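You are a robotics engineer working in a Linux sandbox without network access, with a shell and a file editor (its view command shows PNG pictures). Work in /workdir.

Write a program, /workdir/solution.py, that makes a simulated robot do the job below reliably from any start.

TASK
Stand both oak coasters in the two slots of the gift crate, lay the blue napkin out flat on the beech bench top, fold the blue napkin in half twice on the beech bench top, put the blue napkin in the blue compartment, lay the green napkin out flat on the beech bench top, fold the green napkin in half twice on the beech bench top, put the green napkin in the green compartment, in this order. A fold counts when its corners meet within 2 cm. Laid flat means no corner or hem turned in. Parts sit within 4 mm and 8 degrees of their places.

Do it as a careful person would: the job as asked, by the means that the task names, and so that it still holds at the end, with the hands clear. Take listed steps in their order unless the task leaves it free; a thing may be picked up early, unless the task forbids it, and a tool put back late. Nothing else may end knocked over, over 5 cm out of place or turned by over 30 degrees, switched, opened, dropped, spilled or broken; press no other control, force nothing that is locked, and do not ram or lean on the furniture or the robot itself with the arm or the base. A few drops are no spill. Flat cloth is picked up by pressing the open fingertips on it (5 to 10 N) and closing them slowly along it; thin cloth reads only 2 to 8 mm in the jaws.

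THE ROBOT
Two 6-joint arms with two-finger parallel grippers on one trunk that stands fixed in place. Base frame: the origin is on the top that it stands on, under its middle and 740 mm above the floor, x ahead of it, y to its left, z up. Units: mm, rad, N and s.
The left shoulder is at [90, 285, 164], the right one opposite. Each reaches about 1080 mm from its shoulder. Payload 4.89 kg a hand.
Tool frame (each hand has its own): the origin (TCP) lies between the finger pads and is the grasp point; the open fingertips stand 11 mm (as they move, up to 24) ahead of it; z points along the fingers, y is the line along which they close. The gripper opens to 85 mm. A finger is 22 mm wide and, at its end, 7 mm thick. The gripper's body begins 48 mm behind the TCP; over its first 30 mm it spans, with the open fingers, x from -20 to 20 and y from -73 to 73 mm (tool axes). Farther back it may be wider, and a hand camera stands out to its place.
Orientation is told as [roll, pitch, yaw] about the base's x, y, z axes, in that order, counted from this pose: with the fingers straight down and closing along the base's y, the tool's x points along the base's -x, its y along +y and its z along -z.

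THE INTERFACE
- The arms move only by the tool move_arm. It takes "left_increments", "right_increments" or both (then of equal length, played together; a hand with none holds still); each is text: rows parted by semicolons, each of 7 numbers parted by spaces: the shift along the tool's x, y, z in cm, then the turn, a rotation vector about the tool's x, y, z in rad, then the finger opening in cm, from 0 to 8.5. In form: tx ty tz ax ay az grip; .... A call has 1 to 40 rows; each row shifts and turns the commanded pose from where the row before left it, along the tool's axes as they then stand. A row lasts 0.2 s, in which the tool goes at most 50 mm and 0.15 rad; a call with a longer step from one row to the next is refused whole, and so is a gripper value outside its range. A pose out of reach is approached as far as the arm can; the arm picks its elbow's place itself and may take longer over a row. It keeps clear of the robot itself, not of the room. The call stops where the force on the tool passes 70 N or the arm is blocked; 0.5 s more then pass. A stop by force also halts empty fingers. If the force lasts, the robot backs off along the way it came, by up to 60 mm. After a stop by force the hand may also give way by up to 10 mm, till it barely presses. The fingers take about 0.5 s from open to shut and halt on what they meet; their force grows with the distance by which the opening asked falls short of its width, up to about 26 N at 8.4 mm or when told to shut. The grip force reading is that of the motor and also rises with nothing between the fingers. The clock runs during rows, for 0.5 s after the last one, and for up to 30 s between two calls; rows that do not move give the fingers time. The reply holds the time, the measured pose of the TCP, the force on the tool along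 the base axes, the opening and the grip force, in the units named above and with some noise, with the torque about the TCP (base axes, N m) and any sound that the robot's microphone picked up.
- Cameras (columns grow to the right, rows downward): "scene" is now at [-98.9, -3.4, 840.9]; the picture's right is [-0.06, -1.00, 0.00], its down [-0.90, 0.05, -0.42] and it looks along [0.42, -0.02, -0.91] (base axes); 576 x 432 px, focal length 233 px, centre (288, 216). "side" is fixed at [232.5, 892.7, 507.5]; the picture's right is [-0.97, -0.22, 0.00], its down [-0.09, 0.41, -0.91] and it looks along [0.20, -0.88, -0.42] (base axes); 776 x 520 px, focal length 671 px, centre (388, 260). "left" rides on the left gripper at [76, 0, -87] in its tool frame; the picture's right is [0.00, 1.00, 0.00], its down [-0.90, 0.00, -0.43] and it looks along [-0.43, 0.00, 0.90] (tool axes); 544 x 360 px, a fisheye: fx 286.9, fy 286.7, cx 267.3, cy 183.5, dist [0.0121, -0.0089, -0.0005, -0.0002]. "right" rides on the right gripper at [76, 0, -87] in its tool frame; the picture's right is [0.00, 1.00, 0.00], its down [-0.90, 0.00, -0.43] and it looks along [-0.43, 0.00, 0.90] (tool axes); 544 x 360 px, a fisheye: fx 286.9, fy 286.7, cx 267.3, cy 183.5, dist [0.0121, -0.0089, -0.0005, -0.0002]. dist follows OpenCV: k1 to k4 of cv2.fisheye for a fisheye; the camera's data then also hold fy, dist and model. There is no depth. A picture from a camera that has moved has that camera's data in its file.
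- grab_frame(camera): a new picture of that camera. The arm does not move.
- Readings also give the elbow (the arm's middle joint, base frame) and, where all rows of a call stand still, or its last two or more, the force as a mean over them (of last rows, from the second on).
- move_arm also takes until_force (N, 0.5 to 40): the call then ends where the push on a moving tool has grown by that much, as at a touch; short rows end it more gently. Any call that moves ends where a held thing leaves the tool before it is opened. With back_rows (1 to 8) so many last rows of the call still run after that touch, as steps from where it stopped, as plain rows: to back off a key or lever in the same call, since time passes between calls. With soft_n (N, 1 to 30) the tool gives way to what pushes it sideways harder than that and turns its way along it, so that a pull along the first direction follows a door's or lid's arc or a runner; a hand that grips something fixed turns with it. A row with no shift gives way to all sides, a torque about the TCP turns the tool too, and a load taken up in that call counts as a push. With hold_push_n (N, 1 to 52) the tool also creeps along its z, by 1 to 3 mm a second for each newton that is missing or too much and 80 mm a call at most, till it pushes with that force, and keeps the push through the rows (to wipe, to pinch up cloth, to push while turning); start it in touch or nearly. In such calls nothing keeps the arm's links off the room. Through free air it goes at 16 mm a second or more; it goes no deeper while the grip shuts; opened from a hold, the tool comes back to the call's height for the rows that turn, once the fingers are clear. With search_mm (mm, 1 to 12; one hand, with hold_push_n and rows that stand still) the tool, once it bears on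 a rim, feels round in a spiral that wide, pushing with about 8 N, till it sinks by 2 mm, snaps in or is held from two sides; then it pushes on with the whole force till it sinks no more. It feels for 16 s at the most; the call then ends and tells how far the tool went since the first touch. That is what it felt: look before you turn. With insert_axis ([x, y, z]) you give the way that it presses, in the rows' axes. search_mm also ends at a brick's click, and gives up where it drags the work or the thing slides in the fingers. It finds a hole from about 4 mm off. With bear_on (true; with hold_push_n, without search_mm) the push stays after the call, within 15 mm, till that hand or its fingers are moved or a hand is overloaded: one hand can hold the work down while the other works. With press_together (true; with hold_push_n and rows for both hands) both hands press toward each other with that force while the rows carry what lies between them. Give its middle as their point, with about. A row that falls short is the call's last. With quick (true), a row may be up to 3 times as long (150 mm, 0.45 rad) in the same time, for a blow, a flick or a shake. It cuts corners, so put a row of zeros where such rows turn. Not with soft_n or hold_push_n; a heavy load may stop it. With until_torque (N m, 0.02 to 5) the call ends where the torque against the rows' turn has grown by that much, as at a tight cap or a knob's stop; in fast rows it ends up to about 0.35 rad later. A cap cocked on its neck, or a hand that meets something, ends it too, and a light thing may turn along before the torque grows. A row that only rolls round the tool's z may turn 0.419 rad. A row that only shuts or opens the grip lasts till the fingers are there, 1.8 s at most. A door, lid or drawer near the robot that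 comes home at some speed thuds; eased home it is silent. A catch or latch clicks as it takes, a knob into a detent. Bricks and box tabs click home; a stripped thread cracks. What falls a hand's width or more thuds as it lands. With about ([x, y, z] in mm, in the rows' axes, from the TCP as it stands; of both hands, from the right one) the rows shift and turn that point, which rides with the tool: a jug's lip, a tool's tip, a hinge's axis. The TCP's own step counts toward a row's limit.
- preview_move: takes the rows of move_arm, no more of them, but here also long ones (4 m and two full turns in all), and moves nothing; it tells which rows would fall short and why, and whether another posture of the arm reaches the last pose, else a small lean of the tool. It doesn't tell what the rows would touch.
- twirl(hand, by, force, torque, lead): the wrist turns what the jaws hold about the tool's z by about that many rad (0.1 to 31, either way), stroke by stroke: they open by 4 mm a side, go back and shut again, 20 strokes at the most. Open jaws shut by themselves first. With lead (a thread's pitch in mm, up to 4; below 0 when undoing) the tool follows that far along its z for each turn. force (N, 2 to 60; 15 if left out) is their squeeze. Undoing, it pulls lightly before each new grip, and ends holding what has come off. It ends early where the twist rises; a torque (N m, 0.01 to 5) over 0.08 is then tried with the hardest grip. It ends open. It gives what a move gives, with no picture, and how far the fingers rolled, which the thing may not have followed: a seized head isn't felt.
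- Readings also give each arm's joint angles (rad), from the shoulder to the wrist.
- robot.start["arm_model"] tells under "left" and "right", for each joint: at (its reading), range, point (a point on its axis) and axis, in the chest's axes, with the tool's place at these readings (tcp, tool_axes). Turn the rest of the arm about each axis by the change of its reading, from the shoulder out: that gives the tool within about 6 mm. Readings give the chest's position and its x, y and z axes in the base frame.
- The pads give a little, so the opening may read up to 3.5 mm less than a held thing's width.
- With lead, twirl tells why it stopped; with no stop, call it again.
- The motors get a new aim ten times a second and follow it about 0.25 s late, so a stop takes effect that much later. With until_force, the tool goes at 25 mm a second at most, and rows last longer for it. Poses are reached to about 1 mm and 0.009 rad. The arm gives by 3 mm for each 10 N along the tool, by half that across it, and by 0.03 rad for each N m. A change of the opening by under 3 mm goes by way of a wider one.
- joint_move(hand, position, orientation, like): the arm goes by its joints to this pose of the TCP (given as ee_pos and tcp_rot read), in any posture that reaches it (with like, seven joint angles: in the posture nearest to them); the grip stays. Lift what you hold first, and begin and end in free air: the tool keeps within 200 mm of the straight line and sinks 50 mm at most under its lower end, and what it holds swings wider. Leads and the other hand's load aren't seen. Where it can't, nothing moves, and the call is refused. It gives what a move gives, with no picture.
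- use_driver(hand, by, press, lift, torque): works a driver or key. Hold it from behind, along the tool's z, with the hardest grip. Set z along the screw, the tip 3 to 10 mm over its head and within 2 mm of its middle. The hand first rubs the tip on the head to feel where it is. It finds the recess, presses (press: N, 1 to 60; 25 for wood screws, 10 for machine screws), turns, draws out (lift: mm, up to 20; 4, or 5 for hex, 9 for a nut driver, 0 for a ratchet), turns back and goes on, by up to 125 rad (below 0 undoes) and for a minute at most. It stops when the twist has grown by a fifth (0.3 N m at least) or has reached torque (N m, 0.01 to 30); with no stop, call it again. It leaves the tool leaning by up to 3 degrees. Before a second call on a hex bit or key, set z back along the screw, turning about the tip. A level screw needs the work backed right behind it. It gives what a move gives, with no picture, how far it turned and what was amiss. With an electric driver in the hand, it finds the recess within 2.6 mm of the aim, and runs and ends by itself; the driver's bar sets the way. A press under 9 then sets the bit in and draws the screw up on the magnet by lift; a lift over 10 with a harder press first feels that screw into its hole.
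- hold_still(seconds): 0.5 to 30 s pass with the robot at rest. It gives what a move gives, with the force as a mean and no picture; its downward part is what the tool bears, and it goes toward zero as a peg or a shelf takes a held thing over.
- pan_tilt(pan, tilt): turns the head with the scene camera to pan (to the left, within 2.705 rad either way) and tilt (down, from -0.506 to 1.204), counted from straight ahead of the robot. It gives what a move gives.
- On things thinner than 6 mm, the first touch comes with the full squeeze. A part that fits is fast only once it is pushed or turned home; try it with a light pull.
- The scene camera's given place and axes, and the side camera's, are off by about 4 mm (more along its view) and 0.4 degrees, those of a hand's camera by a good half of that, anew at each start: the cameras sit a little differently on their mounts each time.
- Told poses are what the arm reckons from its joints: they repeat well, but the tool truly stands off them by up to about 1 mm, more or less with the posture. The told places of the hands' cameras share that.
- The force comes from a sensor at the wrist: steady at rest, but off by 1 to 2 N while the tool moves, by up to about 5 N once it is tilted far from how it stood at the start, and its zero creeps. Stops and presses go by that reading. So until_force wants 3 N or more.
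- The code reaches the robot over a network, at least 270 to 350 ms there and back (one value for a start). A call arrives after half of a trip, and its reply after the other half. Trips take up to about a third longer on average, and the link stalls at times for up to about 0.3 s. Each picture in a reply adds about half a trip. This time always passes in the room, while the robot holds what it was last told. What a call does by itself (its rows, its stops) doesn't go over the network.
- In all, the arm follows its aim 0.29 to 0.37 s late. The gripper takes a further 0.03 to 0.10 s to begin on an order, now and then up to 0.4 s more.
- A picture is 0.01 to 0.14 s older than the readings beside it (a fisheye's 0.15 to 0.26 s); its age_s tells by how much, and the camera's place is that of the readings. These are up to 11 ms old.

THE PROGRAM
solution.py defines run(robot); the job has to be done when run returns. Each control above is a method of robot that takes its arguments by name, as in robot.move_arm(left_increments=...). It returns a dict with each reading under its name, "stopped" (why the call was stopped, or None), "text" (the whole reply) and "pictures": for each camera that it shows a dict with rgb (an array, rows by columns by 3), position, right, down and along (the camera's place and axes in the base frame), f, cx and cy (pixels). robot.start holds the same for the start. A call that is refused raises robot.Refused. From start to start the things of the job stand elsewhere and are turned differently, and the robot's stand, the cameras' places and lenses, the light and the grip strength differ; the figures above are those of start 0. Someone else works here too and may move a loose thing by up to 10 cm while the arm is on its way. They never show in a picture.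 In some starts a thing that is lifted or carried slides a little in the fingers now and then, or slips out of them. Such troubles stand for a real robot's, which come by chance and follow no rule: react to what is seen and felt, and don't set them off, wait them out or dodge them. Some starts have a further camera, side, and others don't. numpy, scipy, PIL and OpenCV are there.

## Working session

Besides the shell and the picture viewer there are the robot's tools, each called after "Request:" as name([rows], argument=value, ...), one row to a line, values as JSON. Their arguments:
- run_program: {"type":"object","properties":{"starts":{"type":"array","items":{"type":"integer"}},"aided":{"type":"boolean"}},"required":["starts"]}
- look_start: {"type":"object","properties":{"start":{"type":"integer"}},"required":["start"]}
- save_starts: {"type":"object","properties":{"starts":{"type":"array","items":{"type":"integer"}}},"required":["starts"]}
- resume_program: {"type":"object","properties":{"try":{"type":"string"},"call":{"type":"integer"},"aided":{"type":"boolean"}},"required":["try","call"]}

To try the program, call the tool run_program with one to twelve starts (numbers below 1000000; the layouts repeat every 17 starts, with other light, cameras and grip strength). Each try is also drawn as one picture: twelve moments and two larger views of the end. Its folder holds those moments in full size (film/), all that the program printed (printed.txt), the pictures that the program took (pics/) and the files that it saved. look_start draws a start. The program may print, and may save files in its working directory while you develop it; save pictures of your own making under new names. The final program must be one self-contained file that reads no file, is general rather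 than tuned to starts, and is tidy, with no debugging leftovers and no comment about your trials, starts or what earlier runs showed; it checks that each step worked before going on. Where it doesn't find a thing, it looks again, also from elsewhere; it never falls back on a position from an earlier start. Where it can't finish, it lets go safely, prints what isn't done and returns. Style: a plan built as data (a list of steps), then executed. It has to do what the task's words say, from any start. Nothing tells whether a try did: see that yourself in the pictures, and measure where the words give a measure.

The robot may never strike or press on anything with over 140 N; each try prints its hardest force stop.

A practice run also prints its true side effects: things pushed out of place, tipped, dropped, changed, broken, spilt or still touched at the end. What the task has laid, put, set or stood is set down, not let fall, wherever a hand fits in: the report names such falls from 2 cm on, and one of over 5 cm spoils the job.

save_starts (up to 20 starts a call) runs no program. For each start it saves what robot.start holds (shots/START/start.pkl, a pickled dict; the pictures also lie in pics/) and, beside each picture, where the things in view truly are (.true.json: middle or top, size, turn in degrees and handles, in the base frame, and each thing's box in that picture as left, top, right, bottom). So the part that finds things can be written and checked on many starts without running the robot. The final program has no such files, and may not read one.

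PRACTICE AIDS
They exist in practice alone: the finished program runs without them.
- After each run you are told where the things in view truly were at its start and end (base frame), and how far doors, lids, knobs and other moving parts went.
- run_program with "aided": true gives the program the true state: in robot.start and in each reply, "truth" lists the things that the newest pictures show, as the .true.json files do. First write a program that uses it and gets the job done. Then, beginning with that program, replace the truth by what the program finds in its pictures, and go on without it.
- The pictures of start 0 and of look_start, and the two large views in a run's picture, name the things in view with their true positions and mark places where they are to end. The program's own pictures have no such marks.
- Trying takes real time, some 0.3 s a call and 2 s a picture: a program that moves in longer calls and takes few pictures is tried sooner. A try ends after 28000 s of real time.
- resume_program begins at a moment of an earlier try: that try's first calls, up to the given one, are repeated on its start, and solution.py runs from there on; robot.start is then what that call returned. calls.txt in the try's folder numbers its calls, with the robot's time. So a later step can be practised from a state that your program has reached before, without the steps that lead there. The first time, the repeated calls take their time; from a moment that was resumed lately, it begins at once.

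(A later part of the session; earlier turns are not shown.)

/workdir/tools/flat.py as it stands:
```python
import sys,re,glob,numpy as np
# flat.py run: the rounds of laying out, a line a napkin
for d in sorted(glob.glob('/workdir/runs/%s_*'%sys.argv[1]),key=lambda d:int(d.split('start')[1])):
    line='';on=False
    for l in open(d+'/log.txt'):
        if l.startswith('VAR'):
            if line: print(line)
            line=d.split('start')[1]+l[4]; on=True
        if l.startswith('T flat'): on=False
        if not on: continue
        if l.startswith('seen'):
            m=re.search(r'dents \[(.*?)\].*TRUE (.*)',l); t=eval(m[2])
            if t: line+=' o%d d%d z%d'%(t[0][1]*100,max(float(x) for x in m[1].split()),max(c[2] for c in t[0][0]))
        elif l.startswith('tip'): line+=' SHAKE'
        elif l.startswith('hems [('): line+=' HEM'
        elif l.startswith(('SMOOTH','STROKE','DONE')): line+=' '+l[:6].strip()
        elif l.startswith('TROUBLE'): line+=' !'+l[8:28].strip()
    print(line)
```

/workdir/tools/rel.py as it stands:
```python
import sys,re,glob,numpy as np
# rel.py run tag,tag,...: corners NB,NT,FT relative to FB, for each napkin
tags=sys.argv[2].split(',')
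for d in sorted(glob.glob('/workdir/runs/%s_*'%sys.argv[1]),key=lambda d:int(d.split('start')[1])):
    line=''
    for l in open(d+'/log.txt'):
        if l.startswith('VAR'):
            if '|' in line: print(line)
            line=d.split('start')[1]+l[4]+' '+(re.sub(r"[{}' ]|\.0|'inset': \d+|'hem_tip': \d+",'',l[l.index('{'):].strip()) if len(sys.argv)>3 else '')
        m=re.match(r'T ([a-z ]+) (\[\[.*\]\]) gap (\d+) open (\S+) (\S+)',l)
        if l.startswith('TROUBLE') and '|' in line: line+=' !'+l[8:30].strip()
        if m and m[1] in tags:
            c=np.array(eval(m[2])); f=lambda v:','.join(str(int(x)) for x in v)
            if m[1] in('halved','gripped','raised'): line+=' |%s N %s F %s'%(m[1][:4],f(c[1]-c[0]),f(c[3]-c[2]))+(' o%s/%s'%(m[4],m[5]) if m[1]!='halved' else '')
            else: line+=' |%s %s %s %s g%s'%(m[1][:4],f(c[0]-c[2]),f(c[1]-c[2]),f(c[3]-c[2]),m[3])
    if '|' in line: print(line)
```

Request:
run_program(starts=[96,97,98,99,100,101,102,103,104,105,106,107], aided=true)

```text
start 96: the program ran to its end; ended at 813 s after 318 calls; force stops 0; side effects: none; picture: runs/047_start96/film.png
truly, at the start (base frame, mm): oak coaster middle [536.0, 483.0, 53.0], turned -30.0 degrees; oak coaster middle [564.0, 531.0, 53.0], turned -30.0 degrees; blue napkin middle [455.0, -229.0, 21.0], its own corners [[453.0, -252.0, 1.0], [528.0, -247.0, 2.0], [520.0, -214.0, 9.0], [360.0, -195.0, 1.0]], 23% lying open; beech bench top top [325.0, 25.0, 0.0], turned -90.0 degrees; blue compartment top [475.0, -83.0, 6.0], turned 0.0 degrees; green napkin middle [494.0, 305.0, 18.0], its own corners [[484.0, 291.0, 1.0], [560.0, 274.0, 1.0], [576.0, 318.0, 4.0], [365.0, 326.0, 1.0]], 29% lying open; green compartment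 top [475.0, 133.0, 6.0], turned 0.0 degrees; door lever middle [772.0, 761.0, 281.0], turned to -0.0 degrees (shut 0.0, open 40.0); plywood gift crate middle [475.0, 25.0, 18.0], turned 0.0 degrees; door middle [772.0, 1050.0, 259.0], turned to 0.0 degrees (shut 0.0, open 100.0); coaster holder middle [550.0, 507.0, 12.0], turned -30.0 degrees; folded teal t-shirt middle [522.0, -466.0, 30.0], turned -90.0 degrees; folded teal t-shirt middle [525.0, -464.0, 10.0], turned -91.0 degrees
truly, at the end (base frame, mm): oak coaster middle [536.0, 483.0, 53.0], turned -30.0 degrees; oak coaster middle [564.0, 531.0, 53.0], turned -30.0 degrees; blue napkin middle [475.0, -81.0, 10.0], its own corners [[537.0, -24.0, 7.0], [536.0, -25.0, 13.0], [536.0, -22.0, 13.0], [535.0, -24.0, 8.0]], 24% lying open; beech bench top top [325.0, 25.0, 0.0], turned -90.0 degrees; blue compartment top [475.0, -83.0, 6.0], turned 0.0 degrees; green napkin middle [476.0, 133.0, 12.0], its own corners [[545.0, 85.0, 9.0], [509.0, 79.0, 23.0], [544.0, 88.0, 12.0], [488.0, 69.0, 21.0]], 25% lying open; green compartment top [475.0, 133.0, 6.0], turned 0.0 degrees; plywood gift crate middle [475.0, 25.0, 18.0], turned 0.0 degrees; red t-shirt middle [270.0, -401.0, 34.0], its own corners (two of the hem, then the upper outer ends) [[357.0, -436.0, 2.0], [258.0, -309.0, 2.0], [233.0, -384.0, 1.0], [309.0, -487.0, 1.0]], the middle of its top edge [200.0, -447.0, 10.0], 21% lying open; folded teal t-shirt middle [522.0, -466.0, 30.0], turned -90.0 degrees; folded teal t-shirt middle [525.0, -464.0, 10.0], turned -91.0 degrees
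truly, parts that move: door lever turns from 0 (shut) to 40 (open) degrees: -0 at the start, -0 to -0 on the way, -0 at the end; door turns from 0 (shut) to 100 (open) degrees: 0 at the start, 0 to 0 on the way, 0 at the end; light switch rocker turns from -7 (shut) to 7 (open) degrees: 7 at the start, 7 to 7 on the way, 7 at the end

start 97: the program ran to its end; ended at 661 s after 261 calls; force stops 0; side effects: none; picture: runs/047_start97/film.png
truly, at the start (base frame, mm): oak coaster middle [457.0, 336.0, 53.0], turned 4.0 degrees; oak coaster middle [453.0, 392.0, 53.0], turned 4.0 degrees; blue napkin middle [455.0, -378.0, 21.0], its own corners [[453.0, -402.0, 1.0], [529.0, -397.0, 2.0], [520.0, -364.0, 9.0], [360.0, -345.0, 1.0]], 23% lying open; beech bench top top [325.0, -125.0, 0.0], turned -90.0 degrees; blue compartment top [475.0, -233.0, 6.0], turned 0.0 degrees; green napkin middle [457.0, 177.0, 19.0], its own corners [[486.0, 166.0, 1.0], [541.0, 153.0, 20.0], [522.0, 159.0, 40.0], [357.0, 216.0, 1.0]], 20% lying open; green compartment top [475.0, -17.0, 6.0], turned 0.0 degrees; light switch rocker middle [735.0, 200.0, 403.0], turned to 7.0 degrees (shut -7.0, open 7.0); plywood gift crate middle [475.0, -125.0, 18.0], turned 0.0 degrees; folded teal t-shirt middle [522.0, -616.0, 30.0], turned -89.0 degrees; folded teal t-shirt middle [525.0, -614.0, 10.0], turned -91.0 degrees; coaster holder middle [455.0, 364.0, 12.0], turned 4.0 degrees
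truly, at the end (base frame, mm): oak coaster middle [457.0, 336.0, 53.0], turned 4.0 degrees; oak coaster middle [453.0, 392.0, 53.0], turned 4.0 degrees; blue napkin middle [484.0, -235.0, 11.0], its own corners [[545.0, -287.0, 19.0], [534.0, -288.0, 20.0], [557.0, -290.0, 7.0], [548.0, -295.0, 15.0]], 26% lying open; beech bench top top [325.0, -125.0, 0.0], turned -90.0 degrees; blue compartment top [475.0, -233.0, 6.0], turned 0.0 degrees; green napkin middle [480.0, -11.0, 14.0], its own corners [[558.0, 26.0, 20.0], [528.0, 31.0, 20.0], [513.0, 65.0, 9.0], [537.0, 46.0, 9.0]], 25% lying open; green compartment top [475.0, -17.0, 6.0], turned 0.0 degrees; plywood gift crate middle [475.0, -125.0, 18.0], turned 0.0 degrees; red t-shirt middle [270.0, -551.0, 34.0], its own corners (two of the hem, then the upper outer ends) [[357.0, -586.0, 2.0], [258.0, -459.0, 2.0], [233.0, -534.0, 1.0], [309.0, -637.0, 1.0]], the middle of its top edge [200.0, -597.0, 10.0], 21% lying open; folded teal t-shirt middle [522.0, -616.0, 30.0], turned -89.0 degrees; folded teal t-shirt middle [525.0, -614.0, 10.0], turned -91.0 degrees
truly, parts that move: light switch rocker turns from -7 (shut) to 7 (open) degrees: 7 at the start, 7 to 7 on the way, 7 at the end

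start 98: the program ran to its end; ended at 755 s after 292 calls; force stops 0; side effects: none; picture: runs/047_start98/film.png
truly, at the start (base frame, mm): oak coaster middle [596.0, 324.0, 53.0], turned 32.0 degrees; oak coaster middle [567.0, 371.0, 53.0], turned 32.0 degrees; blue napkin middle [455.0, -378.0, 21.0], its own corners [[453.0, -402.0, 1.0], [529.0, -397.0, 2.0], [520.0, -364.0, 9.0], [360.0, -345.0, 1.0]], 23% lying open; beech bench top top [325.0, -125.0, 0.0], turned -90.0 degrees; blue compartment top [475.0, -233.0, 6.0], turned 0.0 degrees; green napkin middle [484.0, 157.0, 19.0], its own corners [[474.0, 151.0, 1.0], [578.0, 165.0, 2.0], [533.0, 169.0, 29.0], [357.0, 148.0, 1.0]], 24% lying open; green compartment top [475.0, -17.0, 6.0], turned 0.0 degrees; light switch rocker middle [735.0, 200.0, 403.0], turned to 7.0 degrees (shut -7.0, open 7.0); folded teal t-shirt middle [522.0, -616.0, 30.0], turned -89.0 degrees; plywood gift crate middle [475.0, -125.0, 18.0], turned 0.0 degrees; folded teal t-shirt middle [525.0, -614.0, 10.0], turned -91.0 degrees; coaster holder middle [582.0, 347.0, 12.0], turned 32.0 degrees; yellow t-shirt middle [270.0, 300.0, 33.0], its own corners (two of the hem, then the upper outer ends) [[306.0, 387.0, 2.0], [179.0, 286.0, 2.0], [253.0, 263.0, 1.0], [357.0, 339.0, 1.0]], the middle of its top edge [317.0, 230.0, 10.0], 21% lying open; red t-shirt middle [270.0, -551.0, 34.0], its own corners (two of the hem, then the upper outer ends) [[357.0, -586.0, 2.0], [258.0, -459.0, 2.0], [233.0, -534.0, 1.0], [309.0, -637.0, 1.0]], the middle of its top edge [200.0, -597.0, 10.0], 21% lying open
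truly, at the end (base frame, mm): oak coaster middle [596.0, 324.0, 53.0], turned 32.0 degrees; oak coaster middle [567.0, 371.0, 53.0], turned 32.0 degrees; blue napkin middle [472.0, -226.0, 13.0], its own corners [[539.0, -279.0, 7.0], [528.0, -278.0, 21.0], [552.0, -258.0, 7.0], [533.0, -263.0, 8.0]], 23% lying open; beech bench top top [325.0, -125.0, 0.0], turned -90.0 degrees; blue compartment top [475.0, -233.0, 6.0], turned 0.0 degrees; green napkin middle [474.0, -21.0, 13.0], its own corners [[518.0, 43.0, 16.0], [519.0, 36.0, 7.0], [536.0, 27.0, 23.0], [540.0, 25.0, 7.0]], 24% lying open; green compartment top [475.0, -17.0, 6.0], turned 0.0 degrees; plywood gift crate middle [475.0, -125.0, 18.0], turned 0.0 degrees; red t-shirt middle [270.0, -551.0, 34.0], its own corners (two of the hem, then the upper outer ends) [[357.0, -586.0, 2.0], [258.0, -459.0, 2.0], [233.0, -534.0, 1.0], [309.0, -637.0, 1.0]], the middle of its top edge [200.0, -597.0, 10.0], 21% lying open; folded teal t-shirt middle [522.0, -616.0, 30.0], turned -89.0 degrees; folded teal t-shirt middle [525.0, -614.0, 10.0], turned -91.0 degrees
truly, parts that move: light switch rocker turns from -7 (shut) to 7 (open) degrees: 7 at the start, 7 to 7 on the way, 7 at the end

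start 99: the program ran to its end; ended at 361 s after 137 calls; force stops 1, the hardest at 70 N; side effects: none; picture: runs/047_start99/film.png
truly, at the start (base frame, mm): oak coaster middle [501.0, 441.0, 53.0], turned -13.0 degrees; oak coaster middle [514.0, 496.0, 53.0], turned -13.0 degrees; blue napkin middle [455.0, -279.0, 21.0], its own corners [[453.0, -302.0, 1.0], [528.0, -297.0, 2.0], [520.0, -264.0, 9.0], [360.0, -245.0, 1.0]], 23% lying open; beech bench top top [325.0, -25.0, 0.0], turned -90.0 degrees; blue compartment top [475.0, -133.0, 6.0], turned 0.0 degrees; green napkin middle [502.0, 255.0, 17.0], its own corners [[501.0, 241.0, 1.0], [591.0, 247.0, 1.0], [552.0, 258.0, 30.0], [377.0, 274.0, 1.0]], 21% lying open; green compartment top [475.0, 83.0, 6.0], turned 0.0 degrees; plywood gift crate middle [475.0, -25.0, 18.0], turned 0.0 degrees; folded teal t-shirt middle [522.0, -516.0, 30.0], turned -90.0 degrees
truly, at the end (base frame, mm): oak coaster middle [501.0, 441.0, 53.0], turned -13.0 degrees; oak coaster middle [514.0, 496.0, 53.0], turned -13.0 degrees; blue napkin middle [223.0, -13.0, 3.0], its own corners [[354.0, -70.0, 1.0], [342.0, -74.0, 4.0], [98.0, -51.0, 1.0], [112.0, -78.0, 4.0]], 50% lying open; beech bench top top [325.0, -25.0, 0.0], turned -90.0 degrees; blue compartment top [475.0, -133.0, 6.0], turned 0.0 degrees; green napkin middle [502.0, 255.0, 17.0], its own corners [[501.0, 241.0, 1.0], [591.0, 247.0, 1.0], [552.0, 258.0, 30.0], [377.0, 274.0, 1.0]], 21% lying open; green compartment top [475.0, 83.0, 6.0], turned 0.0 degrees; red t-shirt middle [270.0, -451.0, 34.0], its own corners (two of the hem, then the upper outer ends) [[357.0, -486.0, 2.0], [258.0, -359.0, 2.0], [233.0, -434.0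, 1.0], [309.0, -537.0, 1.0]], the middle of its top edge [200.0, -497.0, 10.0], 21% lying open; plywood gift crate middle [475.0, -25.0, 18.0], turned 0.0 degrees; folded teal t-shirt middle [522.0, -516.0, 30.0], turned -90.0 degrees; folded teal t-shirt middle [525.0, -514.0, 10.0], turned -91.0 degrees
truly, parts that move: light switch rocker turns from -7 (shut) to 7 (open) degrees: 7 at the start, 7 to 7 on the way, 7 at the end

start 100: the program ran to its end; ended at 676 s after 263 calls; force stops 0; side effects: none; picture: runs/047_start100/film.png
truly, at the start (base frame, mm): oak coaster middle [435.0, 515.0, 53.0], turned 6.0 degrees; oak coaster middle [429.0, 571.0, 53.0], turned 6.0 degrees; blue napkin middle [455.0, -229.0, 21.0], its own corners [[453.0, -252.0, 1.0], [528.0, -247.0, 2.0], [520.0, -214.0, 9.0], [360.0, -195.0, 1.0]], 23% lying open; beech bench top top [325.0, 25.0, 0.0], turned -90.0 degrees; blue compartment top [475.0, -83.0, 6.0], turned 0.0 degrees; green napkin middle [485.0, 292.0, 19.0], its own corners [[486.0, 286.0, 1.0], [585.0, 287.0, 3.0], [528.0, 288.0, 51.0], [377.0, 304.0, 1.0]], 20% lying open; green compartment top [475.0, 133.0, 6.0], turned 0.0 degrees; coaster holder middle [432.0, 543.0, 12.0], turned 6.0 degrees; light switch rocker middle [736.0, 350.0, 403.0], turned to 7.0 degrees (shut -7.0, open 7.0); plywood gift crate middle [475.0, 25.0, 18.0], turned 0.0 degrees; yellow t-shirt middle [271.0, 450.0, 33.0], its own corners (two of the hem, then the upper outer ends) [[306.0, 537.0, 2.0], [179.0, 436.0, 2.0], [253.0, 413.0, 1.0], [357.0, 489.0, 1.0]], the middle of its top edge [317.0, 379.0, 10.0], 21% lying open; door lever middle [772.0, 761.0, 281.0], turned to -0.0 degrees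 (shut 0.0, open 40.0); folded teal t-shirt middle [522.0, -466.0, 30.0], turned -90.0 degrees
truly, at the end (base frame, mm): oak coaster middle [435.0, 515.0, 53.0], turned 6.0 degrees; oak coaster middle [429.0, 571.0, 53.0], turned 6.0 degrees; blue napkin middle [474.0, -85.0, 11.0], its own corners [[525.0, -149.0, 10.0], [530.0, -150.0, 18.0], [531.0, -141.0, 7.0], [529.0, -131.0, 18.0]], 24% lying open; beech bench top top [325.0, 25.0, 0.0], turned -90.0 degrees; blue compartment top [476.0, -83.0, 6.0], turned 0.0 degrees; green napkin middle [481.0, 132.0, 10.0], its own corners [[550.0, 180.0, 16.0], [530.0, 181.0, 22.0], [551.0, 190.0, 7.0], [549.0, 192.0, 7.0]], 25% lying open; green compartment top [475.0, 133.0, 6.0], turned 0.0 degrees; plywood gift crate middle [476.0, 25.0, 18.0], turned 0.0 degrees; red t-shirt middle [270.0, -401.0, 34.0], its own corners (two of the hem, then the upper outer ends) [[357.0, -436.0, 2.0], [258.0, -309.0, 2.0], [233.0, -384.0, 1.0], [309.0, -487.0, 1.0]], the middle of its top edge [200.0, -447.0, 10.0], 21% lying open; folded teal t-shirt middle [522.0, -466.0, 30.0], turned -90.0 degrees; folded teal t-shirt middle [525.0, -464.0, 10.0], turned -91.0 degrees
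truly, parts that move: light switch rocker turns from -7 (shut) to 7 (open) degrees: 7 at the start, 7 to 7 on the way, 7 at the end; door lever turns from 0 (shut) to 40 (open) degrees: -0 at the start, -0 to -0 on the way, -0 at the end

start 101: the program ran to its end; ended at 763 s after 290 calls; force stops 0; side effects: none; picture: runs/047_start101/film.png
truly, at the start (base frame, mm): oak coaster middle [509.0, 346.0, 53.0], turned -32.0 degrees; oak coaster middle [539.0, 394.0, 53.0], turned -32.0 degrees; blue napkin middle [455.0, -378.0, 21.0], its own corners [[453.0, -402.0, 1.0], [529.0, -397.0, 2.0], [520.0, -364.0, 9.0], [360.0, -345.0, 1.0]], 23% lying open; beech bench top top [325.0, -125.0, 0.0], turned -90.0 degrees; blue compartment top [475.0, -233.0, 6.0], turned 0.0 degrees; green napkin middle [505.0, 160.0, 17.0], its own corners [[509.0, 146.0, 4.0], [587.0, 144.0, 1.0], [554.0, 157.0, 63.0], [383.0, 181.0, 1.0]], 25% lying open; green compartment top [475.0, -17.0, 6.0], turned 0.0 degrees; light switch rocker middle [735.0, 200.0, 403.0], turned to 7.0 degrees (shut -7.0, open 7.0); coaster holder middle [524.0, 370.0, 12.0], turned -32.0 degrees; plywood gift crate middle [475.0, -125.0, 18.0], turned 0.0 degrees; folded teal t-shirt middle [522.0, -616.0, 30.0], turned -89.0 degrees; folded teal t-shirt middle [525.0, -614.0, 10.0], turned -91.0 degrees; yellow t-shirt middle [270.0, 300.0, 33.0], its own corners (two of the hem, then the upper outer ends) [[306.0, 387.0, 2.0], [179.0, 286.0, 2.0], [253.0, 263.0, 1.0], [357.0, 339.0, 1.0]], the middle of its top edge [317.0, 230.0, 10.0], 21% lying open; red t-shirt middle [270.0, -551.0, 34.0], its own corners (two of the hem, then the upper outer ends) [[357.0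, -586.0, 2.0], [258.0, -459.0, 2.0], [233.0, -534.0, 1.0], [309.0, -637.0, 1.0]], the middle of its top edge [200.0, -597.0, 10.0], 21% lying open
truly, at the end (base frame, mm): oak coaster middle [509.0, 346.0, 53.0], turned -32.0 degrees; oak coaster middle [539.0, 394.0, 53.0], turned -32.0 degrees; blue napkin middle [481.0, -228.0, 12.0], its own corners [[533.0, -282.0, 23.0], [526.0, -279.0, 22.0], [559.0, -274.0, 14.0], [550.0, -277.0, 13.0]], 24% lying open; beech bench top top [325.0, -125.0, 0.0], turned -90.0 degrees; blue compartment top [475.0, -233.0, 6.0], turned 0.0 degrees; green napkin middle [469.0, -15.0, 12.0], its own corners [[539.0, 42.0, 8.0], [524.0, 34.0, 23.0], [519.0, 38.0, 20.0], [523.0, 24.0, 14.0]], 24% lying open; green compartment top [475.0, -17.0, 6.0], turned 0.0 degrees; plywood gift crate middle [475.0, -125.0, 18.0], turned 0.0 degrees; red t-shirt middle [270.0, -551.0, 34.0], its own corners (two of the hem, then the upper outer ends) [[357.0, -586.0, 2.0], [258.0, -459.0, 2.0], [233.0, -534.0, 1.0], [309.0, -637.0, 1.0]], the middle of its top edge [200.0, -597.0, 10.0], 21% lying open; folded teal t-shirt middle [522.0, -616.0, 30.0], turned -89.0 degrees; folded teal t-shirt middle [525.0, -614.0, 10.0], turned -91.0 degrees
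truly, parts that move: light switch rocker turns from -7 (shut) to 7 (open) degrees: 7 at the start, 7 to 7 on the way, 7 at the end

start 102: the program ran to its end; ended at 650 s after 259 calls; force stops 0; side effects: none; picture: runs/047_start102/film.png
truly, at the start (base frame, mm): oak coaster middle [540.0, 388.0, 53.0], turned -8.0 degrees; oak coaster middle [549.0, 443.0, 53.0], turned -8.0 degrees; blue napkin middle [455.0, -279.0, 21.0], its own corners [[453.0, -302.0, 1.0], [528.0, -297.0, 2.0], [520.0, -264.0, 9.0], [360.0, -245.0, 1.0]], 23% lying open; beech bench top top [325.0, -25.0, 0.0], turned -90.0 degrees; blue compartment top [475.0, -133.0, 6.0], turned 0.0 degrees; green napkin middle [506.0, 270.0, 20.0], its own corners [[511.0, 256.0, 1.0], [577.0, 296.0, 19.0], [560.0, 266.0, 42.0], [428.0, 246.0, 6.0]], 19% lying open; green compartment top [475.0, 83.0, 6.0], turned 0.0 degrees; light switch rocker middle [736.0, 300.0, 403.0], turned to 7.0 degrees (shut -7.0, open 7.0); plywood gift crate middle [475.0, -25.0, 18.0], turned 0.0 degrees; coaster holder middle [545.0, 416.0, 12.0], turned -8.0 degrees; folded teal t-shirt middle [522.0, -516.0, 30.0], turned -90.0 degrees; folded teal t-shirt middle [525.0, -514.0, 10.0], turned -91.0 degrees; yellow t-shirt middle [271.0, 400.0, 33.0], its own corners (two of the hem, then the upper outer ends) [[306.0, 487.0, 2.0], [179.0, 386.0, 2.0], [253.0, 363.0, 1.0], [357.0, 439.0, 1.0]], the middle of its top edge [317.0, 329.0, 10.0], 21% lying open; red t-shirt middle [270.0, -451.0, 34.0], its own corners (two of the hem, then the upper outer ends) [[357.0, -486.0, 2.0], [258.0, -359.0, 2.0], [233.0, -434.0, 1.0], [309.0, -537.0, 1.0]], the middle of its top edge [200.0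, -497.0, 10.0], 21% lying open
truly, at the end (base frame, mm): oak coaster middle [540.0, 388.0, 53.0], turned -8.0 degrees; oak coaster middle [549.0, 443.0, 53.0], turned -8.0 degrees; blue napkin middle [475.0, -133.0, 11.0], its own corners [[545.0, -195.0, 7.0], [541.0, -191.0, 21.0], [522.0, -187.0, 7.0], [516.0, -189.0, 7.0]], 27% lying open; beech bench top top [325.0, -25.0, 0.0], turned -90.0 degrees; blue compartment top [477.0, -133.0, 6.0], turned 0.0 degrees; green napkin middle [477.0, 87.0, 11.0], its own corners [[534.0, 146.0, 14.0], [533.0, 143.0, 20.0], [539.0, 148.0, 7.0], [536.0, 150.0, 8.0]], 23% lying open; green compartment top [476.0, 83.0, 6.0], turned 0.0 degrees; plywood gift crate middle [476.0, -25.0, 18.0], turned 0.0 degrees; red t-shirt middle [270.0, -451.0, 34.0], its own corners (two of the hem, then the upper outer ends) [[357.0, -486.0, 2.0], [258.0, -359.0, 2.0], [233.0, -434.0, 1.0], [309.0, -537.0, 1.0]], the middle of its top edge [200.0, -497.0, 10.0], 21% lying open; folded teal t-shirt middle [522.0, -516.0, 30.0], turned -90.0 degrees; folded teal t-shirt middle [525.0, -514.0, 10.0], turned -91.0 degrees
truly, parts that move: light switch rocker turns from -7 (shut) to 7 (open) degrees: 7 at the start, 7 to 7 on the way, 7 at the end

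start 103: the program ran to its end; ended at 647 s after 259 calls; force stops 0; side effects: none; picture: runs/047_start103/film.png
truly, at the start (base frame, mm): oak coaster middle [512.0, 430.0, 53.0], turned -33.0 degrees; oak coaster middle [543.0, 477.0, 53.0], turned -33.0 degrees; blue napkin middle [455.0, -278.0, 21.0], its own corners [[453.0, -302.0, 1.0], [529.0, -297.0, 2.0], [520.0, -264.0, 9.0], [360.0, -245.0, 1.0]], 23% lying open; beech bench top top [325.0, -25.0, 0.0], turned -90.0 degrees; blue compartment top [475.0, -133.0, 6.0], turned 0.0 degrees; green napkin middle [489.0, 257.0, 15.0], its own corners [[489.0, 247.0, 1.0], [571.0, 254.0, 7.0], [597.0, 280.0, 1.0], [371.0, 316.0, 2.0]], 35% lying open; green compartment top [475.0, 83.0, 6.0], turned 0.0 degrees; light switch rocker middle [735.0, 300.0, 403.0], turned to 7.0 degrees (shut -7.0, open 7.0); plywood gift crate middle [475.0, -25.0, 18.0], turned 0.0 degrees; coaster holder middle [528.0, 453.0, 12.0], turned -33.0 degrees; yellow t-shirt middle [270.0, 400.0, 33.0], its own corners (two of the hem, then the upper outer ends) [[306.0, 487.0, 2.0], [178.0, 386.0, 2.0], [253.0, 363.0, 1.0], [357.0, 439.0, 1.0]], the middle of its top edge [317.0, 330.0, 10.0], 21% lying open
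truly, at the end (base frame, mm): oak coaster middle [512.0, 430.0, 53.0], turned -33.0 degrees; oak coaster middle [543.0, 477.0, 53.0], turned -33.0 degrees; blue napkin middle [482.0, -142.0, 11.0], its own corners [[526.0, -206.0, 20.0], [503.0, -206.0, 22.0], [550.0, -202.0, 7.0], [544.0, -198.0, 17.0]], 26% lying open; beech bench top top [325.0, -25.0, 0.0], turned -90.0 degrees; blue compartment top [475.0, -133.0, 6.0], turned 0.0 degrees; green napkin middle [478.0, 84.0, 11.0], its own corners [[536.0, 141.0, 7.0], [532.0, 142.0, 15.0], [544.0, 139.0, 19.0], [532.0, 141.0, 8.0]], 24% lying open; green compartment top [475.0, 83.0, 6.0], turned 0.0 degrees; plywood gift crate middle [475.0, -25.0, 18.0], turned 0.0 degrees; red t-shirt middle [270.0, -451.0, 34.0], its own corners (two of the hem, then the upper outer ends) [[357.0, -486.0, 2.0], [258.0, -359.0, 2.0], [233.0, -434.0, 1.0], [309.0, -537.0, 1.0]], the middle of its top edge [200.0, -497.0, 10.0], 21% lying open; folded teal t-shirt middle [522.0, -516.0, 30.0], turned -89.0 degrees; folded teal t-shirt middle [525.0, -514.0, 10.0], turned -91.0 degrees
truly, parts that move: light switch rocker turns from -7 (shut) to 7 (open) degrees: 7 at the start, 7 to 7 on the way, 7 at the end

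start 104: the program ran to its end; ended at 678 s after 268 calls; force stops 0; side effects: none; picture: runs/047_start104/film.png
truly, at the start (base frame, mm): oak coaster middle [637.0, 383.0, 53.0], turned 27.0 degrees; oak coaster middle [612.0, 433.0, 53.0], turned 27.0 degrees; blue napkin middle [455.0, -278.0, 21.0], its own corners [[453.0, -302.0, 1.0], [529.0, -297.0, 2.0], [520.0, -264.0, 9.0], [360.0, -245.0, 1.0]], 23% lying open; beech bench top top [325.0, -25.0, 0.0], turned -90.0 degrees; blue compartment top [475.0, -133.0, 6.0], turned 0.0 degrees; green napkin middle [486.0, 285.0, 21.0], its own corners [[488.0, 272.0, 1.0], [562.0, 285.0, 2.0], [542.0, 269.0, 22.0], [404.0, 281.0, 2.0]], 19% lying open; green compartment top [475.0, 83.0, 6.0], turned 0.0 degrees; light switch rocker middle [735.0, 300.0, 403.0], turned to 7.0 degrees (shut -7.0, open 7.0); plywood gift crate middle [475.0, -25.0, 18.0], turned 0.0 degrees; coaster holder middle [624.0, 408.0, 12.0], turned 27.0 degrees; door lever middle [772.0, 712.0, 281.0], turned to -0.0 degrees (shut 0.0, open 40.0)
truly, at the end (base frame, mm): oak coaster middle [637.0, 383.0, 53.0], turned 27.0 degrees; oak coaster middle [612.0, 433.0, 53.0], turned 27.0 degrees; blue napkin middle [474.0, -127.0, 11.0], its own corners [[550.0, -174.0, 18.0], [404.0, -146.0, 23.0], [553.0, -178.0, 7.0], [556.0, -173.0, 9.0]], 26% lying open; beech bench top top [325.0, -25.0, 0.0], turned -90.0 degrees; blue compartment top [475.0, -133.0, 6.0], turned 0.0 degrees; green napkin middle [475.0, 85.0, 10.0], its own corners [[533.0, 146.0, 16.0], [534.0, 143.0, 16.0], [537.0, 142.0, 8.0], [535.0, 140.0, 8.0]], 25% lying open; green compartment top [475.0, 83.0, 6.0], turned 0.0 degrees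; plywood gift crate middle [475.0, -25.0, 18.0], turned 0.0 degrees; red t-shirt middle [270.0, -451.0, 34.0], its own corners (two of the hem, then the upper outer ends) [[357.0, -486.0, 2.0], [258.0, -359.0, 2.0], [233.0, -434.0, 1.0], [309.0, -537.0, 1.0]], the middle of its top edge [200.0, -497.0, 10.0], 21% lying open; folded teal t-shirt middle [522.0, -516.0, 30.0], turned -89.0 degrees; folded teal t-shirt middle [525.0, -514.0, 10.0], turned -91.0 degrees
truly, parts that move: light switch rocker turns from -7 (shut) to 7 (open) degrees: 7 at the start, 7 to 7 on the way, 7 at the end; door lever turns from 0 (shut) to 40 (open) degrees: -0 at the start, -0 to -0 on the way, -0 at the end

start 105: the program ran to its end; ended at 799 s after 318 calls; force stops 0; side effects: none; picture: runs/047_start105/film.png
truly, at the start (base frame, mm): oak coaster middle [473.0, 341.0, 53.0], turned -27.0 degrees; oak coaster middle [498.0, 391.0, 53.0], turned -27.0 degrees; blue napkin middle [455.0, -379.0, 21.0], its own corners [[453.0, -402.0, 1.0], [528.0, -397.0, 2.0], [520.0, -364.0, 9.0], [360.0, -345.0, 1.0]], 23% lying open; beech bench top top [325.0, -125.0, 0.0], turned -90.0 degrees; blue compartment top [475.0, -233.0, 6.0], turned 0.0 degrees; green napkin middle [488.0, 168.0, 20.0], its own corners [[496.0, 161.0, 1.0], [556.0, 159.0, 10.0], [562.0, 140.0, 1.0], [394.0, 210.0, 12.0]], 21% lying open; green compartment top [475.0, -17.0, 6.0], turned 0.0 degrees; light switch rocker middle [736.0, 200.0, 403.0], turned to 7.0 degrees (shut -7.0, open 7.0); plywood gift crate middle [475.0, -125.0, 18.0], turned 0.0 degrees; coaster holder middle [486.0, 366.0, 12.0], turned -27.0 degrees; yellow t-shirt middle [271.0, 300.0,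 33.0], its own corners (two of the hem, then the upper outer ends) [[306.0, 387.0, 2.0], [179.0, 286.0, 2.0], [253.0, 263.0, 1.0], [357.0, 339.0, 1.0]], the middle of its top edge [317.0, 229.0, 10.0], 21% lying open; folded teal t-shirt middle [522.0, -616.0, 30.0], turned -90.0 degrees; folded teal t-shirt middle [525.0, -614.0, 10.0], turned -91.0 degrees
truly, at the end (base frame, mm): oak coaster middle [473.0, 341.0, 53.0], turned -27.0 degrees; oak coaster middle [498.0, 391.0, 53.0], turned -27.0 degrees; blue napkin middle [479.0, -228.0, 13.0], its own corners [[516.0, -155.0, 20.0], [521.0, -163.0, 19.0], [524.0, -158.0, 7.0], [540.0, -170.0, 10.0]], 25% lying open; beech bench top top [325.0, -125.0, 0.0], turned -90.0 degrees; blue compartment top [475.0, -233.0, 6.0], turned 0.0 degrees; green napkin middle [477.0, -12.0, 12.0], its own corners [[534.0, -58.0, 15.0], [525.0, -70.0, 11.0], [551.0, -66.0, 7.0], [540.0, -57.0, 22.0]], 25% lying open; green compartment top [475.0, -17.0, 6.0], turned 0.0 degrees; plywood gift crate middle [475.0, -125.0, 18.0], turned 0.0 degrees; red t-shirt middle [270.0, -551.0, 34.0], its own corners (two of the hem, then the upper outer ends) [[357.0, -586.0, 2.0], [258.0, -459.0, 2.0], [233.0, -534.0, 1.0], [309.0, -637.0, 1.0]], the middle of its top edge [200.0, -597.0, 10.0], 21% lying open; folded teal t-shirt middle [522.0, -616.0, 30.0], turned -90.0 degrees; folded teal t-shirt middle [525.0, -614.0, 10.0], turned -91.0 degrees
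truly, parts that move: light switch rocker turns from -7 (shut) to 7 (open) degrees: 7 at the start, 7 to 7 on the way, 7 at the end

start 106: the program ran to its end; ended at 704 s after 281 calls; force stops 0; side effects: none; picture: runs/047_start106/film.png
truly, at the start (base frame, mm): oak coaster middle [464.0, 424.0, 53.0], turned -15.0 degrees; oak coaster middle [478.0, 478.0, 53.0], turned -15.0 degrees; blue napkin middle [455.0, -279.0, 21.0], its own corners [[453.0, -302.0, 1.0], [528.0, -297.0, 2.0], [520.0, -264.0, 9.0], [360.0, -245.0, 1.0]], 23% lying open; beech bench top top [325.0, -25.0, 0.0], turned -90.0 degrees; blue compartment top [475.0, -133.0, 6.0], turned 0.0 degrees; green napkin middle [470.0, 259.0, 15.0], its own corners [[475.0, 239.0, 1.0], [568.0, 271.0, 12.0], [528.0, 263.0, 48.0], [337.0, 266.0, 1.0]], 31% lying open; green compartment top [475.0, 83.0, 6.0], turned 0.0 degrees; light switch rocker middle [736.0, 300.0, 403.0], turned to 7.0 degrees (shut -7.0, open 7.0); plywood gift crate middle [475.0, -25.0, 18.0], turned 0.0 degrees; coaster holder middle [471.0, 451.0, 12.0], turned -15.0 degrees; yellow t-shirt middle [271.0, 400.0, 33.0], its own corners (two of the hem, then the upper outer ends) [[306.0, 487.0, 2.0], [179.0, 386.0, 2.0], [253.0, 363.0, 1.0], [357.0, 439.0, 1.0]], the middle of its top edge [317.0, 329.0, 10.0], 21% lying open; folded teal t-shirt middle [522.0, -516.0, 30.0], turned -90.0 degrees; folded teal t-shirt middle [525.0, -514.0, 10.0], turned -91.0 degrees
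truly, at the end (base frame, mm): oak coaster middle [464.0, 424.0, 53.0], turned -15.0 degrees; oak coaster middle [478.0, 478.0, 53.0], turned -15.0 degrees; blue napkin middle [486.0, -127.0, 11.0], its own corners [[523.0, -68.0, 20.0], [536.0, -67.0, 10.0], [540.0, -56.0, 7.0], [555.0, -75.0, 12.0]], 26% lying open; beech bench top top [325.0, -25.0, 0.0], turned -90.0 degrees; blue compartment top [475.0, -133.0, 6.0], turned 0.0 degrees; green napkin middle [481.0, 88.0, 11.0], its own corners [[551.0, 138.0, 8.0], [533.0, 146.0, 13.0], [548.0, 142.0, 9.0], [534.0, 143.0, 12.0]], 24% lying open; green compartment top [475.0, 83.0, 6.0], turned 0.0 degrees; plywood gift crate middle [475.0, -25.0, 18.0], turned 0.0 degrees; red t-shirt middle [270.0, -451.0, 34.0], its own corners (two of the hem, then the upper outer ends) [[357.0, -486.0, 2.0], [258.0, -359.0, 2.0], [233.0, -434.0, 1.0], [309.0, -537.0, 1.0]], the middle of its top edge [200.0, -497.0, 10.0], 21% lying open; folded teal t-shirt middle [522.0, -516.0, 30.0], turned -90.0 degrees; folded teal t-shirt middle [525.0, -514.0, 10.0], turned -91.0 degrees
truly, parts that move: light switch rocker turns from -7 (shut) to 7 (open) degrees: 7 at the start, 7 to 7 on the way, 7 at the end

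start 107: the program ran to its end; ended at 622 s after 236 calls; force stops 0; side effects: none; picture: runs/047_start107/film.png
truly, at the start (base frame, mm): oak coaster middle [466.0, 464.0, 53.0], turned -16.0 degrees; oak coaster middle [481.0, 518.0, 53.0], turned -16.0 degrees; blue napkin middle [455.0, -228.0, 21.0], its own corners [[453.0, -252.0, 1.0], [529.0, -247.0, 2.0], [520.0, -214.0, 9.0], [360.0, -195.0, 1.0]], 23% lying open; beech bench top top [325.0, 25.0, 0.0], turned -90.0 degrees; blue compartment top [475.0, -83.0, 6.0], turned 0.0 degrees; green napkin middle [491.0, 287.0, 16.0], its own corners [[479.0, 252.0, 1.0], [568.0, 334.0, 1.0], [537.0, 301.0, 23.0], [394.0, 321.0, 1.0]], 29% lying open; green compartment top [475.0, 133.0, 6.0], turned 0.0 degrees; door lever middle [772.0, 762.0, 281.0], turned to -0.0 degrees (shut 0.0, open 40.0); plywood gift crate middle [475.0, 25.0, 18.0], turned 0.0 degrees; door middle [772.0, 1050.0, 259.0], turned to 0.0 degrees (shut 0.0, open 100.0); folded teal t-shirt middle [522.0, -466.0, 30.0], turned -89.0 degrees; folded teal t-shirt middle [525.0, -464.0, 10.0], turned -91.0 degrees
truly, at the end (base frame, mm): oak coaster middle [466.0, 464.0, 53.0], turned -16.0 degrees; oak coaster middle [481.0, 518.0, 53.0], turned -16.0 degrees; blue napkin middle [476.0, -85.0, 10.0], its own corners [[533.0, -149.0, 10.0], [423.0, -54.0, 30.0], [547.0, -148.0, 7.0], [542.0, -149.0, 8.0]], 26% lying open; beech bench top top [325.0, 25.0, 0.0], turned -90.0 degrees; blue compartment top [475.0, -83.0, 6.0], turned 0.0 degrees; green napkin middle [171.0, -8.0, 4.0], its own corners [[116.0, 155.0, 10.0], [167.0, -74.0, 5.0], [210.0, -178.0, 1.0], [321.0, 45.0, 1.0]], 73% lying open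; green compartment top [475.0, 133.0, 6.0], turned 0.0 degrees; red t-shirt middle [270.0, -401.0, 34.0], its own corners (two of the hem, then the upper outer ends) [[357.0, -436.0, 2.0], [258.0, -309.0, 2.0], [233.0, -384.0, 1.0], [309.0, -487.0, 1.0]], the middle of its top edge [200.0, -447.0, 10.0], 21% lying open; plywood gift crate middle [475.0, 25.0, 18.0], turned 0.0 degrees; folded teal t-shirt middle [522.0, -466.0, 30.0], turned -89.0 degrees; folded teal t-shirt middle [525.0, -464.0, 10.0], turned -91.0 degrees
truly, parts that move: door lever turns from 0 (shut) to 40 (open) degrees: -0 at the start, -0 to -0 on the way, -0 at the end; door turns from 0 (shut) to 100 (open) degrees: 0 at the start, 0 to 0 on the way, 0 at the end; light switch rocker turns from -7 (shut) to 7 (open) degrees: 7 at the start, 7 to 7 on the way, 7 at the end
```

```bash
cd /workdir; python3 tools/flat.py 047; python3 tools/rel.py 047 halved,gripped,turned,ironed,quartered,stowed v; grep -H -E "^(STOP|ASTRAY|TROUBLE|CRASH)" runs/047_*/log.txt | cut -c1-200 | sed 's/runs.047_start//; s/.log.txt//'
```

```text
96b o23 d20 z9 SHAKE o68 d26 z17 HEM o95 d12 z1 SMOOTH o97 d11 z2 STROKE o97 d8 z2 HEM o93 d6 z3 SMOOTH o100 d6 z2 DONE n
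96g o28 d31 z4 SHAKE o57 d12 z15 HEM !the pinch did not ca o60 d11 z16 SHAKE o59 d11 z13 HEM o89 d18 z14
97b o23 d21 z9 SHAKE o49 d11 z1 HEM o96 d5 z18 SMOOTH o96 d4 z6 DONE n
97g o20 d25 z40 SHAKE o64 d33 z20 HEM o95 d27 z28 SMOOTH o96 d29 z28 STROKE o97 d2 z13 DONE n
98b o23 d20 z9 SHAKE o56 d11 z11 HEM o93 d9 z10 SMOOTH o97 d8 z3 DONE n
98g o24 d32 z29 SHAKE o72 d66 z8 HEM o79 d21 z13 HEM o91 d20 z14 SMOOTH o94 d22 z11 STROKE o95 d8 z15 STROKE o90 d9 z15 HEM o92 d8 z9
99b o23 d40 z9 SHAKE o90 d8 z9 HEM o94 d8 z2 SMOOTH o96 d7 z2 HEM o90 d6 z3 SMOOTH o96 d4 z3 HEM o92 d8 z4
100b o23 d20 z9 SHAKE o51 d28 z2 HEM o92 d5 z4 SMOOTH o95 d10 z4 STROKE o97 d4 z4 DONE n
100g o20 d27 z51 SHAKE o64 d4 z3 HEM o96 d4 z10 SMOOTH o100 d4 z9 DONE n
101b o23 d21 z9 SHAKE o46 d33 z4 HEM o89 d33 z28 SMOOTH o94 d33 z27 STROKE o96 d6 z1 DONE n
101g o25 d13 z63 SHAKE o66 d124 z13 HEM o92 d18 z19 SMOOTH o95 d12 z10 HEM o91 d15 z9 SMOOTH o94 d13 z9
102b o23 d20 z9 SHAKE o70 d32 z3 HEM o95 d11 z27 SMOOTH o97 d11 z26 STROKE o97 d5 z3 DONE n
102g o19 d24 z42 SHAKE o60 d17 z10 HEM o93 d10 z1 SMOOTH o95 d8 z2 DONE n
103b o23 d20 z9 SHAKE o56 d18 z14 HEM o94 d7 z13 SMOOTH o98 d3 z9 DONE n
103g o35 d28 z7 SHAKE o78 d38 z14 HEM o93 d27 z18 SMOOTH o95 d31 z18 STROKE o96 d4 z13 DONE n
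104b o23 d21 z9 SHAKE o54 d7 z3 HEM o95 d3 z3 SMOOTH o96 d4 z2 DONE n
104g o19 d23 z22 SHAKE o65 d33 z4 HEM o95 d6 z1 SMOOTH o98 d5 z1 DONE n
105b o23 d19 z9 SHAKE o71 d43 z8 HEM o92 d13 z29 SMOOTH o95 d14 z25 HEM o90 d11 z4 SMOOTH o97 d15 z3
105g o21 d28 z12 SHAKE o35 d29 z14 SHAKE o65 d4 z14 HEM o90 d15 z14 SMOOTH o94 d21 z11 STROKE o96 d5 z12 DONE n
106b o23 d22 z9 SHAKE o64 d11 z38 HEM o84 d11 z1 HEM o90 d5 z18 SMOOTH o96 d5 z7 DONE n
106g o31 d11 z48 SHAKE o64 d12 z20 HEM o92 d26 z19 SMOOTH o95 d26 z19 STROKE o95 d11 z15 STROKE o98 d7 z16 DONE n
107b o23 d20 z9 SHAKE o67 d5 z15 HEM o95 d7 z3 SMOOTH o98 d4 z4 DONE n
107g o28 d22 z23 SHAKE o35 d13 z27 SHAKE o46 d4 z1 HEM o56 d47 z1 SHAKE o73 d8 z10
96b  |halv N 3,5,2 F -1,0,3 |grip N 10,2,1 F 0,-1,2 o2.7/4.4 |turn -50,-3,18 -40,4,13 0,-1,1 g53 |iron 9,-6,2 3,1,4 1,-1,1 g11 |quar 7,-5,3 3,1,4 1,-1,1 g9 |stow -1,-1,6 -1,2,6 -2,0,1 g6
96g open2:48,flap:13.5,sweep:100,drop_iron:0 |halv N -42,29,1 F -36,13,9 |grip N -31,26,17 F -39,11,9 o2.7/2.4 |turn -89,-5,-2 -118,16,8 -39,2,9 g119 |iron -46,-9,8 -54,13,25 -38,-1,8 g61 |quar -16,-19,15 -1,19,38 -7,-3,15 g47 |stow -57,-16,12 -1,3,3 -36,-6,14 g60
97b open2:57,flap:-7,drop2:1 |halv N 6,-6,4 F 2,1,9 |grip N -2,-8,2 F 2,1,9 o7.9/8.4 |turn -27,15,22 2,10,16 3,0,6 g38 |iron -1,10,13 8,10,12 3,0,4 g18 |quar 2,7,12 8,9,12 3,-1,4 g17 |stow -23,2,13 -12,3,12 -8,-5,8 g26
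97g open2:36,flap:-10,drop2:1,sweep:70,drop_iron:0 |halv N 6,-1,5 F -1,1,14 |grip N 9,-5,16 F 0,1,13 o2.9/3.3 |turn -19,4,16 -2,-3,7 3,2,6 g25 |iron -9,2,21 0,-2,12 0,1,9 g23 |quar -13,11,46 3,8,41 0,0,13 g49 |stow -30,5,0 -45,39,-11 -21,20,-11 g61
98b open2:48,flap:13.5,sweep:100 |halv N 4,2,4 F 1,13,2 |grip N 11,-5,1 F 1,12,3 o2.9/6.7 |turn -81,11,4 -69,-1,6 0,9,2 g82 |iron -6,-2,15 7,-11,0 1,8,0 g22 |quar 2,-5,13 7,-10,0 1,9,0 g20 |stow -24,-20,14 -13,-21,0 -19,-5,1 g34
98g drop_iron:0 |halv N 17,9,3 F 7,-34,11 |grip N 1,-5,17 F 7,-31,11 o3.2/6.7 |turn -47,-18,30 -17,-19,11 12,-30,10 g63 |iron -4,-15,14 -10,-10,3 14,-31,9 g35 |quar -3,-13,13 -9,-9,2 -1,-33,13 g35 |stow -22,18,9 -21,11,0 -4,2,16 g30
99b open2:36,flap:-10,drop2:1,sweep:70 |halv N -10,31,1 F -11,-4,3 !stopped in row 15 (rig
100b drop_iron:0 |halv N 10,1,4 F 10,14,-3 |grip N 22,1,16 F 7,10,-2 o2.4/2.4 |turn -52,11,23 -11,4,-3 6,11,0 g62 |iron 0,8,21 -2,-1,0 1,13,7 g23 |quar -59,3,6 1,-6,37 0,31,16 g68 |stow -1,-9,11 -6,-8,3 -2,10,11 g20
100g open2:36,flap:-10,drop2:1,sweep:70,drop_iron:4 |halv N 3,-1,9 F -2,3,0 |grip N 1,-2,24 F -3,3,0 o7.7/2.4 |turn -35,-5,15 -4,-4,12 -2,2,0 g38 |iron -27,-1,13 -1,-3,7 -1,3,0 g30 |quar -24,-1,13 -1,-3,4 -1,2,0 g27 |stow -21,-9,15 -1,-10,9 -2,2,0 g27
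101b open2:57,flap:-7,drop2:1,drop_iron:0 |halv N 4,-3,1 F 4,2,5 |grip N -2,-8,2 F 5,3,5 o2.7/3.0 |turn -65,17,18 -49,4,5 5,3,1 g73 |iron -5,11,21 -24,3,13 5,2,2 g31 |quar -8,11,24 -24,3,14 4,3,1 g31 |stow -33,-5,8 -26,-8,9 -9,-3,-1 g34
101g drop_iron:4 |halv N 11,-1,8 F -8,-17,7 |grip N 11,-4,10 F -7,-17,8 o2.3/1.9 |turn -59,0,19 -39,1,19 -7,-18,7 g62 |iron 2,-11,16 -7,-3,14 -5,-17,8 g20 |quar 1,-7,16 -7,-2,14 -6,-15,8 g18 |stow -15,-8,15 -20,-4,12 -16,-18,6 g25
102b open2:48,flap:13.5,sweep:100,drop_iron:0 |halv N 3,1,4 F -1,2,10 |grip N 10,-6,0 F -1,1,8 o2.7/8.9 |turn -101,21,25 -66,-1,17 -1,0,4 g106 |iron -24,18,29 8,3,12 -1,-1,0 g42 |quar -44,1,4 -20,-6,22 0,0,0 g44 |stow 19,-4,14 23,-8,0 -6,-2,0 g30
102g open2:57,flap:-7,drop2:1,drop_iron:4 |halv N 15,3,2 F 7,0,0 |grip N -1,5,7 F 6,0,0 o2.7/3.2 |turn -56,-4,14 -33,3,12 7,0,0 g65 |iron 2,-10,17 3,0,6 8,0,0 g21 |quar 11,-5,15 4,0,5 9,0,1 g19 |stow -6,-5,13 -5,-2,7 -3,2,1 g15
103b open2:36,flap:-10,drop2:1,sweep:70,drop_iron:0 |halv N 3,1,1 F -1,0,10 |grip N 2,9,14 F -2,0,9 o4.8/4.4 |turn -25,-2,15 -8,0,12 -2,-1,7 g29 |iron -22,-1,15 -7,0,12 -1,-2,6 g27 |quar -21,-2,15 -7,0,12 -1,-1,6 g26 |stow -47,-4,15 -24,-4,13 -6,4,10 g49
103g open2:48,flap:13.5,sweep:100,drop_iron:4 |halv N 3,1,0 F -6,-5,15 |grip N 11,4,2 F -6,-5,15 o5.2/2.7 |turn -84,-8,3 -71,2,6 -7,-5,15 g84 |iron -9,12,10 -2,12,13 -3,-1,1 g18 |quar -8,14,8 0,13,8 -2,-1,1 g18 |stow -4,1,8 8,-2,12 -4,0,1 g16
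104b drop_iron:4 |halv N 8,-11,1 F 8,-2,0 |grip N 12,-12,8 F 8,-1,0 o6.8/7.5 |turn -145,42,0 -66,0,8 8,-1,0 g159 |iron -120,75,4 2,-5,10 8,-2,0 g149 |quar -122,78,3 3,-4,10 8,-1,0 g152 |stow -149,32,16 -3,4,11 3,5,2 g155
104g  |halv N 9,2,-2 F 4,-2,0 |grip N 12,2,5 F 4,-2,0 o2.9/2.9 |turn -59,-3,16 -22,1,14 4,-2,0 g65 |iron 1,3,8 -2,8,8 2,-2,0 g13 |quar 1,6,8 -1,8,7 1,-3,0 g13 |stow -3,1,8 -4,4,8 -2,-2,0 g10
105b open2:57,flap:-7,drop2:1,drop_iron:4 |halv N 17,-18,1 F 6,-10,-7 |grip N 2,-20,3 F 5,-8,-5 o2.9/4.0 |turn -22,-1,17 -13,-16,12 6,-8,-2 g35 |iron -5,2,14 -2,-6,11 6,-8,-1 g21 |quar -4,3,14 -1,-4,10 6,-8,-1 g21 |stow -24,15,10 -19,7,9 -16,12,-3 g30
105g open2:57,flap:-7,drop2:1 |halv N 2,18,3 F -12,7,14 |grip N 2,13,3 F -11,7,14 o2.3/7.5 |turn -72,5,12 -50,18,7 -8,6,14 g73 |iron -19,7,5 -2,15,8 -6,6,12 g21 |quar -20,5,5 -3,15,8 -6,6,12 g21 |stow -26,-4,4 -17,8,8 -11,9,15 g27
106b open2:48,flap:13.5,sweep:100,drop_iron:4 |halv N 8,3,8 F 9,2,0 |grip N 11,1,1 F 8,1,0 o8.0/7.6 |turn -74,-1,5 -58,-1,6 10,0,0 g84 |iron -1,-9,18 -14,-4,9 10,0,1 g26 |quar 3,-7,13 -15,-5,8 10,0,1 g26 |stow -32,7,8 -19,8,-2 -15,19,-5 g34
106g open2:48,flap:13.5,sweep:100 |halv N 6,-11,18 F -3,0,18 |grip N 14,-14,0 F -5,3,16 o2.8/4.0 |turn -75,6,5 -60,3,16 -7,2,19 g75 |iron 1,9,10 6,7,5 0,7,4 g13 |quar 8,16,5 13,13,0 0,7,3 g19 |stow -18,8,5 -3,4,1 -17,5,4 g20
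107b open2:36,flap:-10,drop2:1,sweep:70,drop_iron:4 |halv N 3,-1,3 F -5,0,1 |grip N 11,-5,12 F -5,0,1 o2.1/1.7 |turn -128,77,14 -10,0,4 -4,0,0 g150 |iron -104,104,9 -10,0,4 -5,-1,0 g147 |quar -109,100,10 -9,0,4 -4,0,0 g148 |stow -124,94,23 -14,0,3 -5,0,1 g157
101:ASTRAY left [ 138.4 -160.   265. ] [ 138.1 -150.1  263.2] t: 468.8
103:STOP stopped in row 3 (left hand): the held thing left the tool; the commanded pose is now the measured one
104:STOP stopped in row 1 (left hand): the held thing left the tool; the commanded pose is now the measured one
105:STOP stopped in row 3 (left hand): the held thing left the tool; the commanded pose is now the measured one
106:STOP stopped in row 3 (left hand): the held thing left the tool; the commanded pose is now the measured one
107:STOP stopped in row 1 (right hand): the held thing left the tool; the commanded pose is now the measured one
96:TROUBLE the pinch did not catch the cloth
97:STOP stopped in row 3 (left hand): the held thing left the tool; the commanded pose is now the measured one
98:ASTRAY left [ 140.9 -160.   265. ] [ 142.  -144.6  261.2] t: 133.7
99:STOP stopped in row 15 (right hand): the force on the tool passed its limit at 70 N (the readings are from after the stop); the commanded pose is now the measured one
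99:TROUBLE stopped in row 15 (right hand): the force on the tool passed its limit at 70 N (the readings are from after the stop); the commanded pose is now the measured one
```

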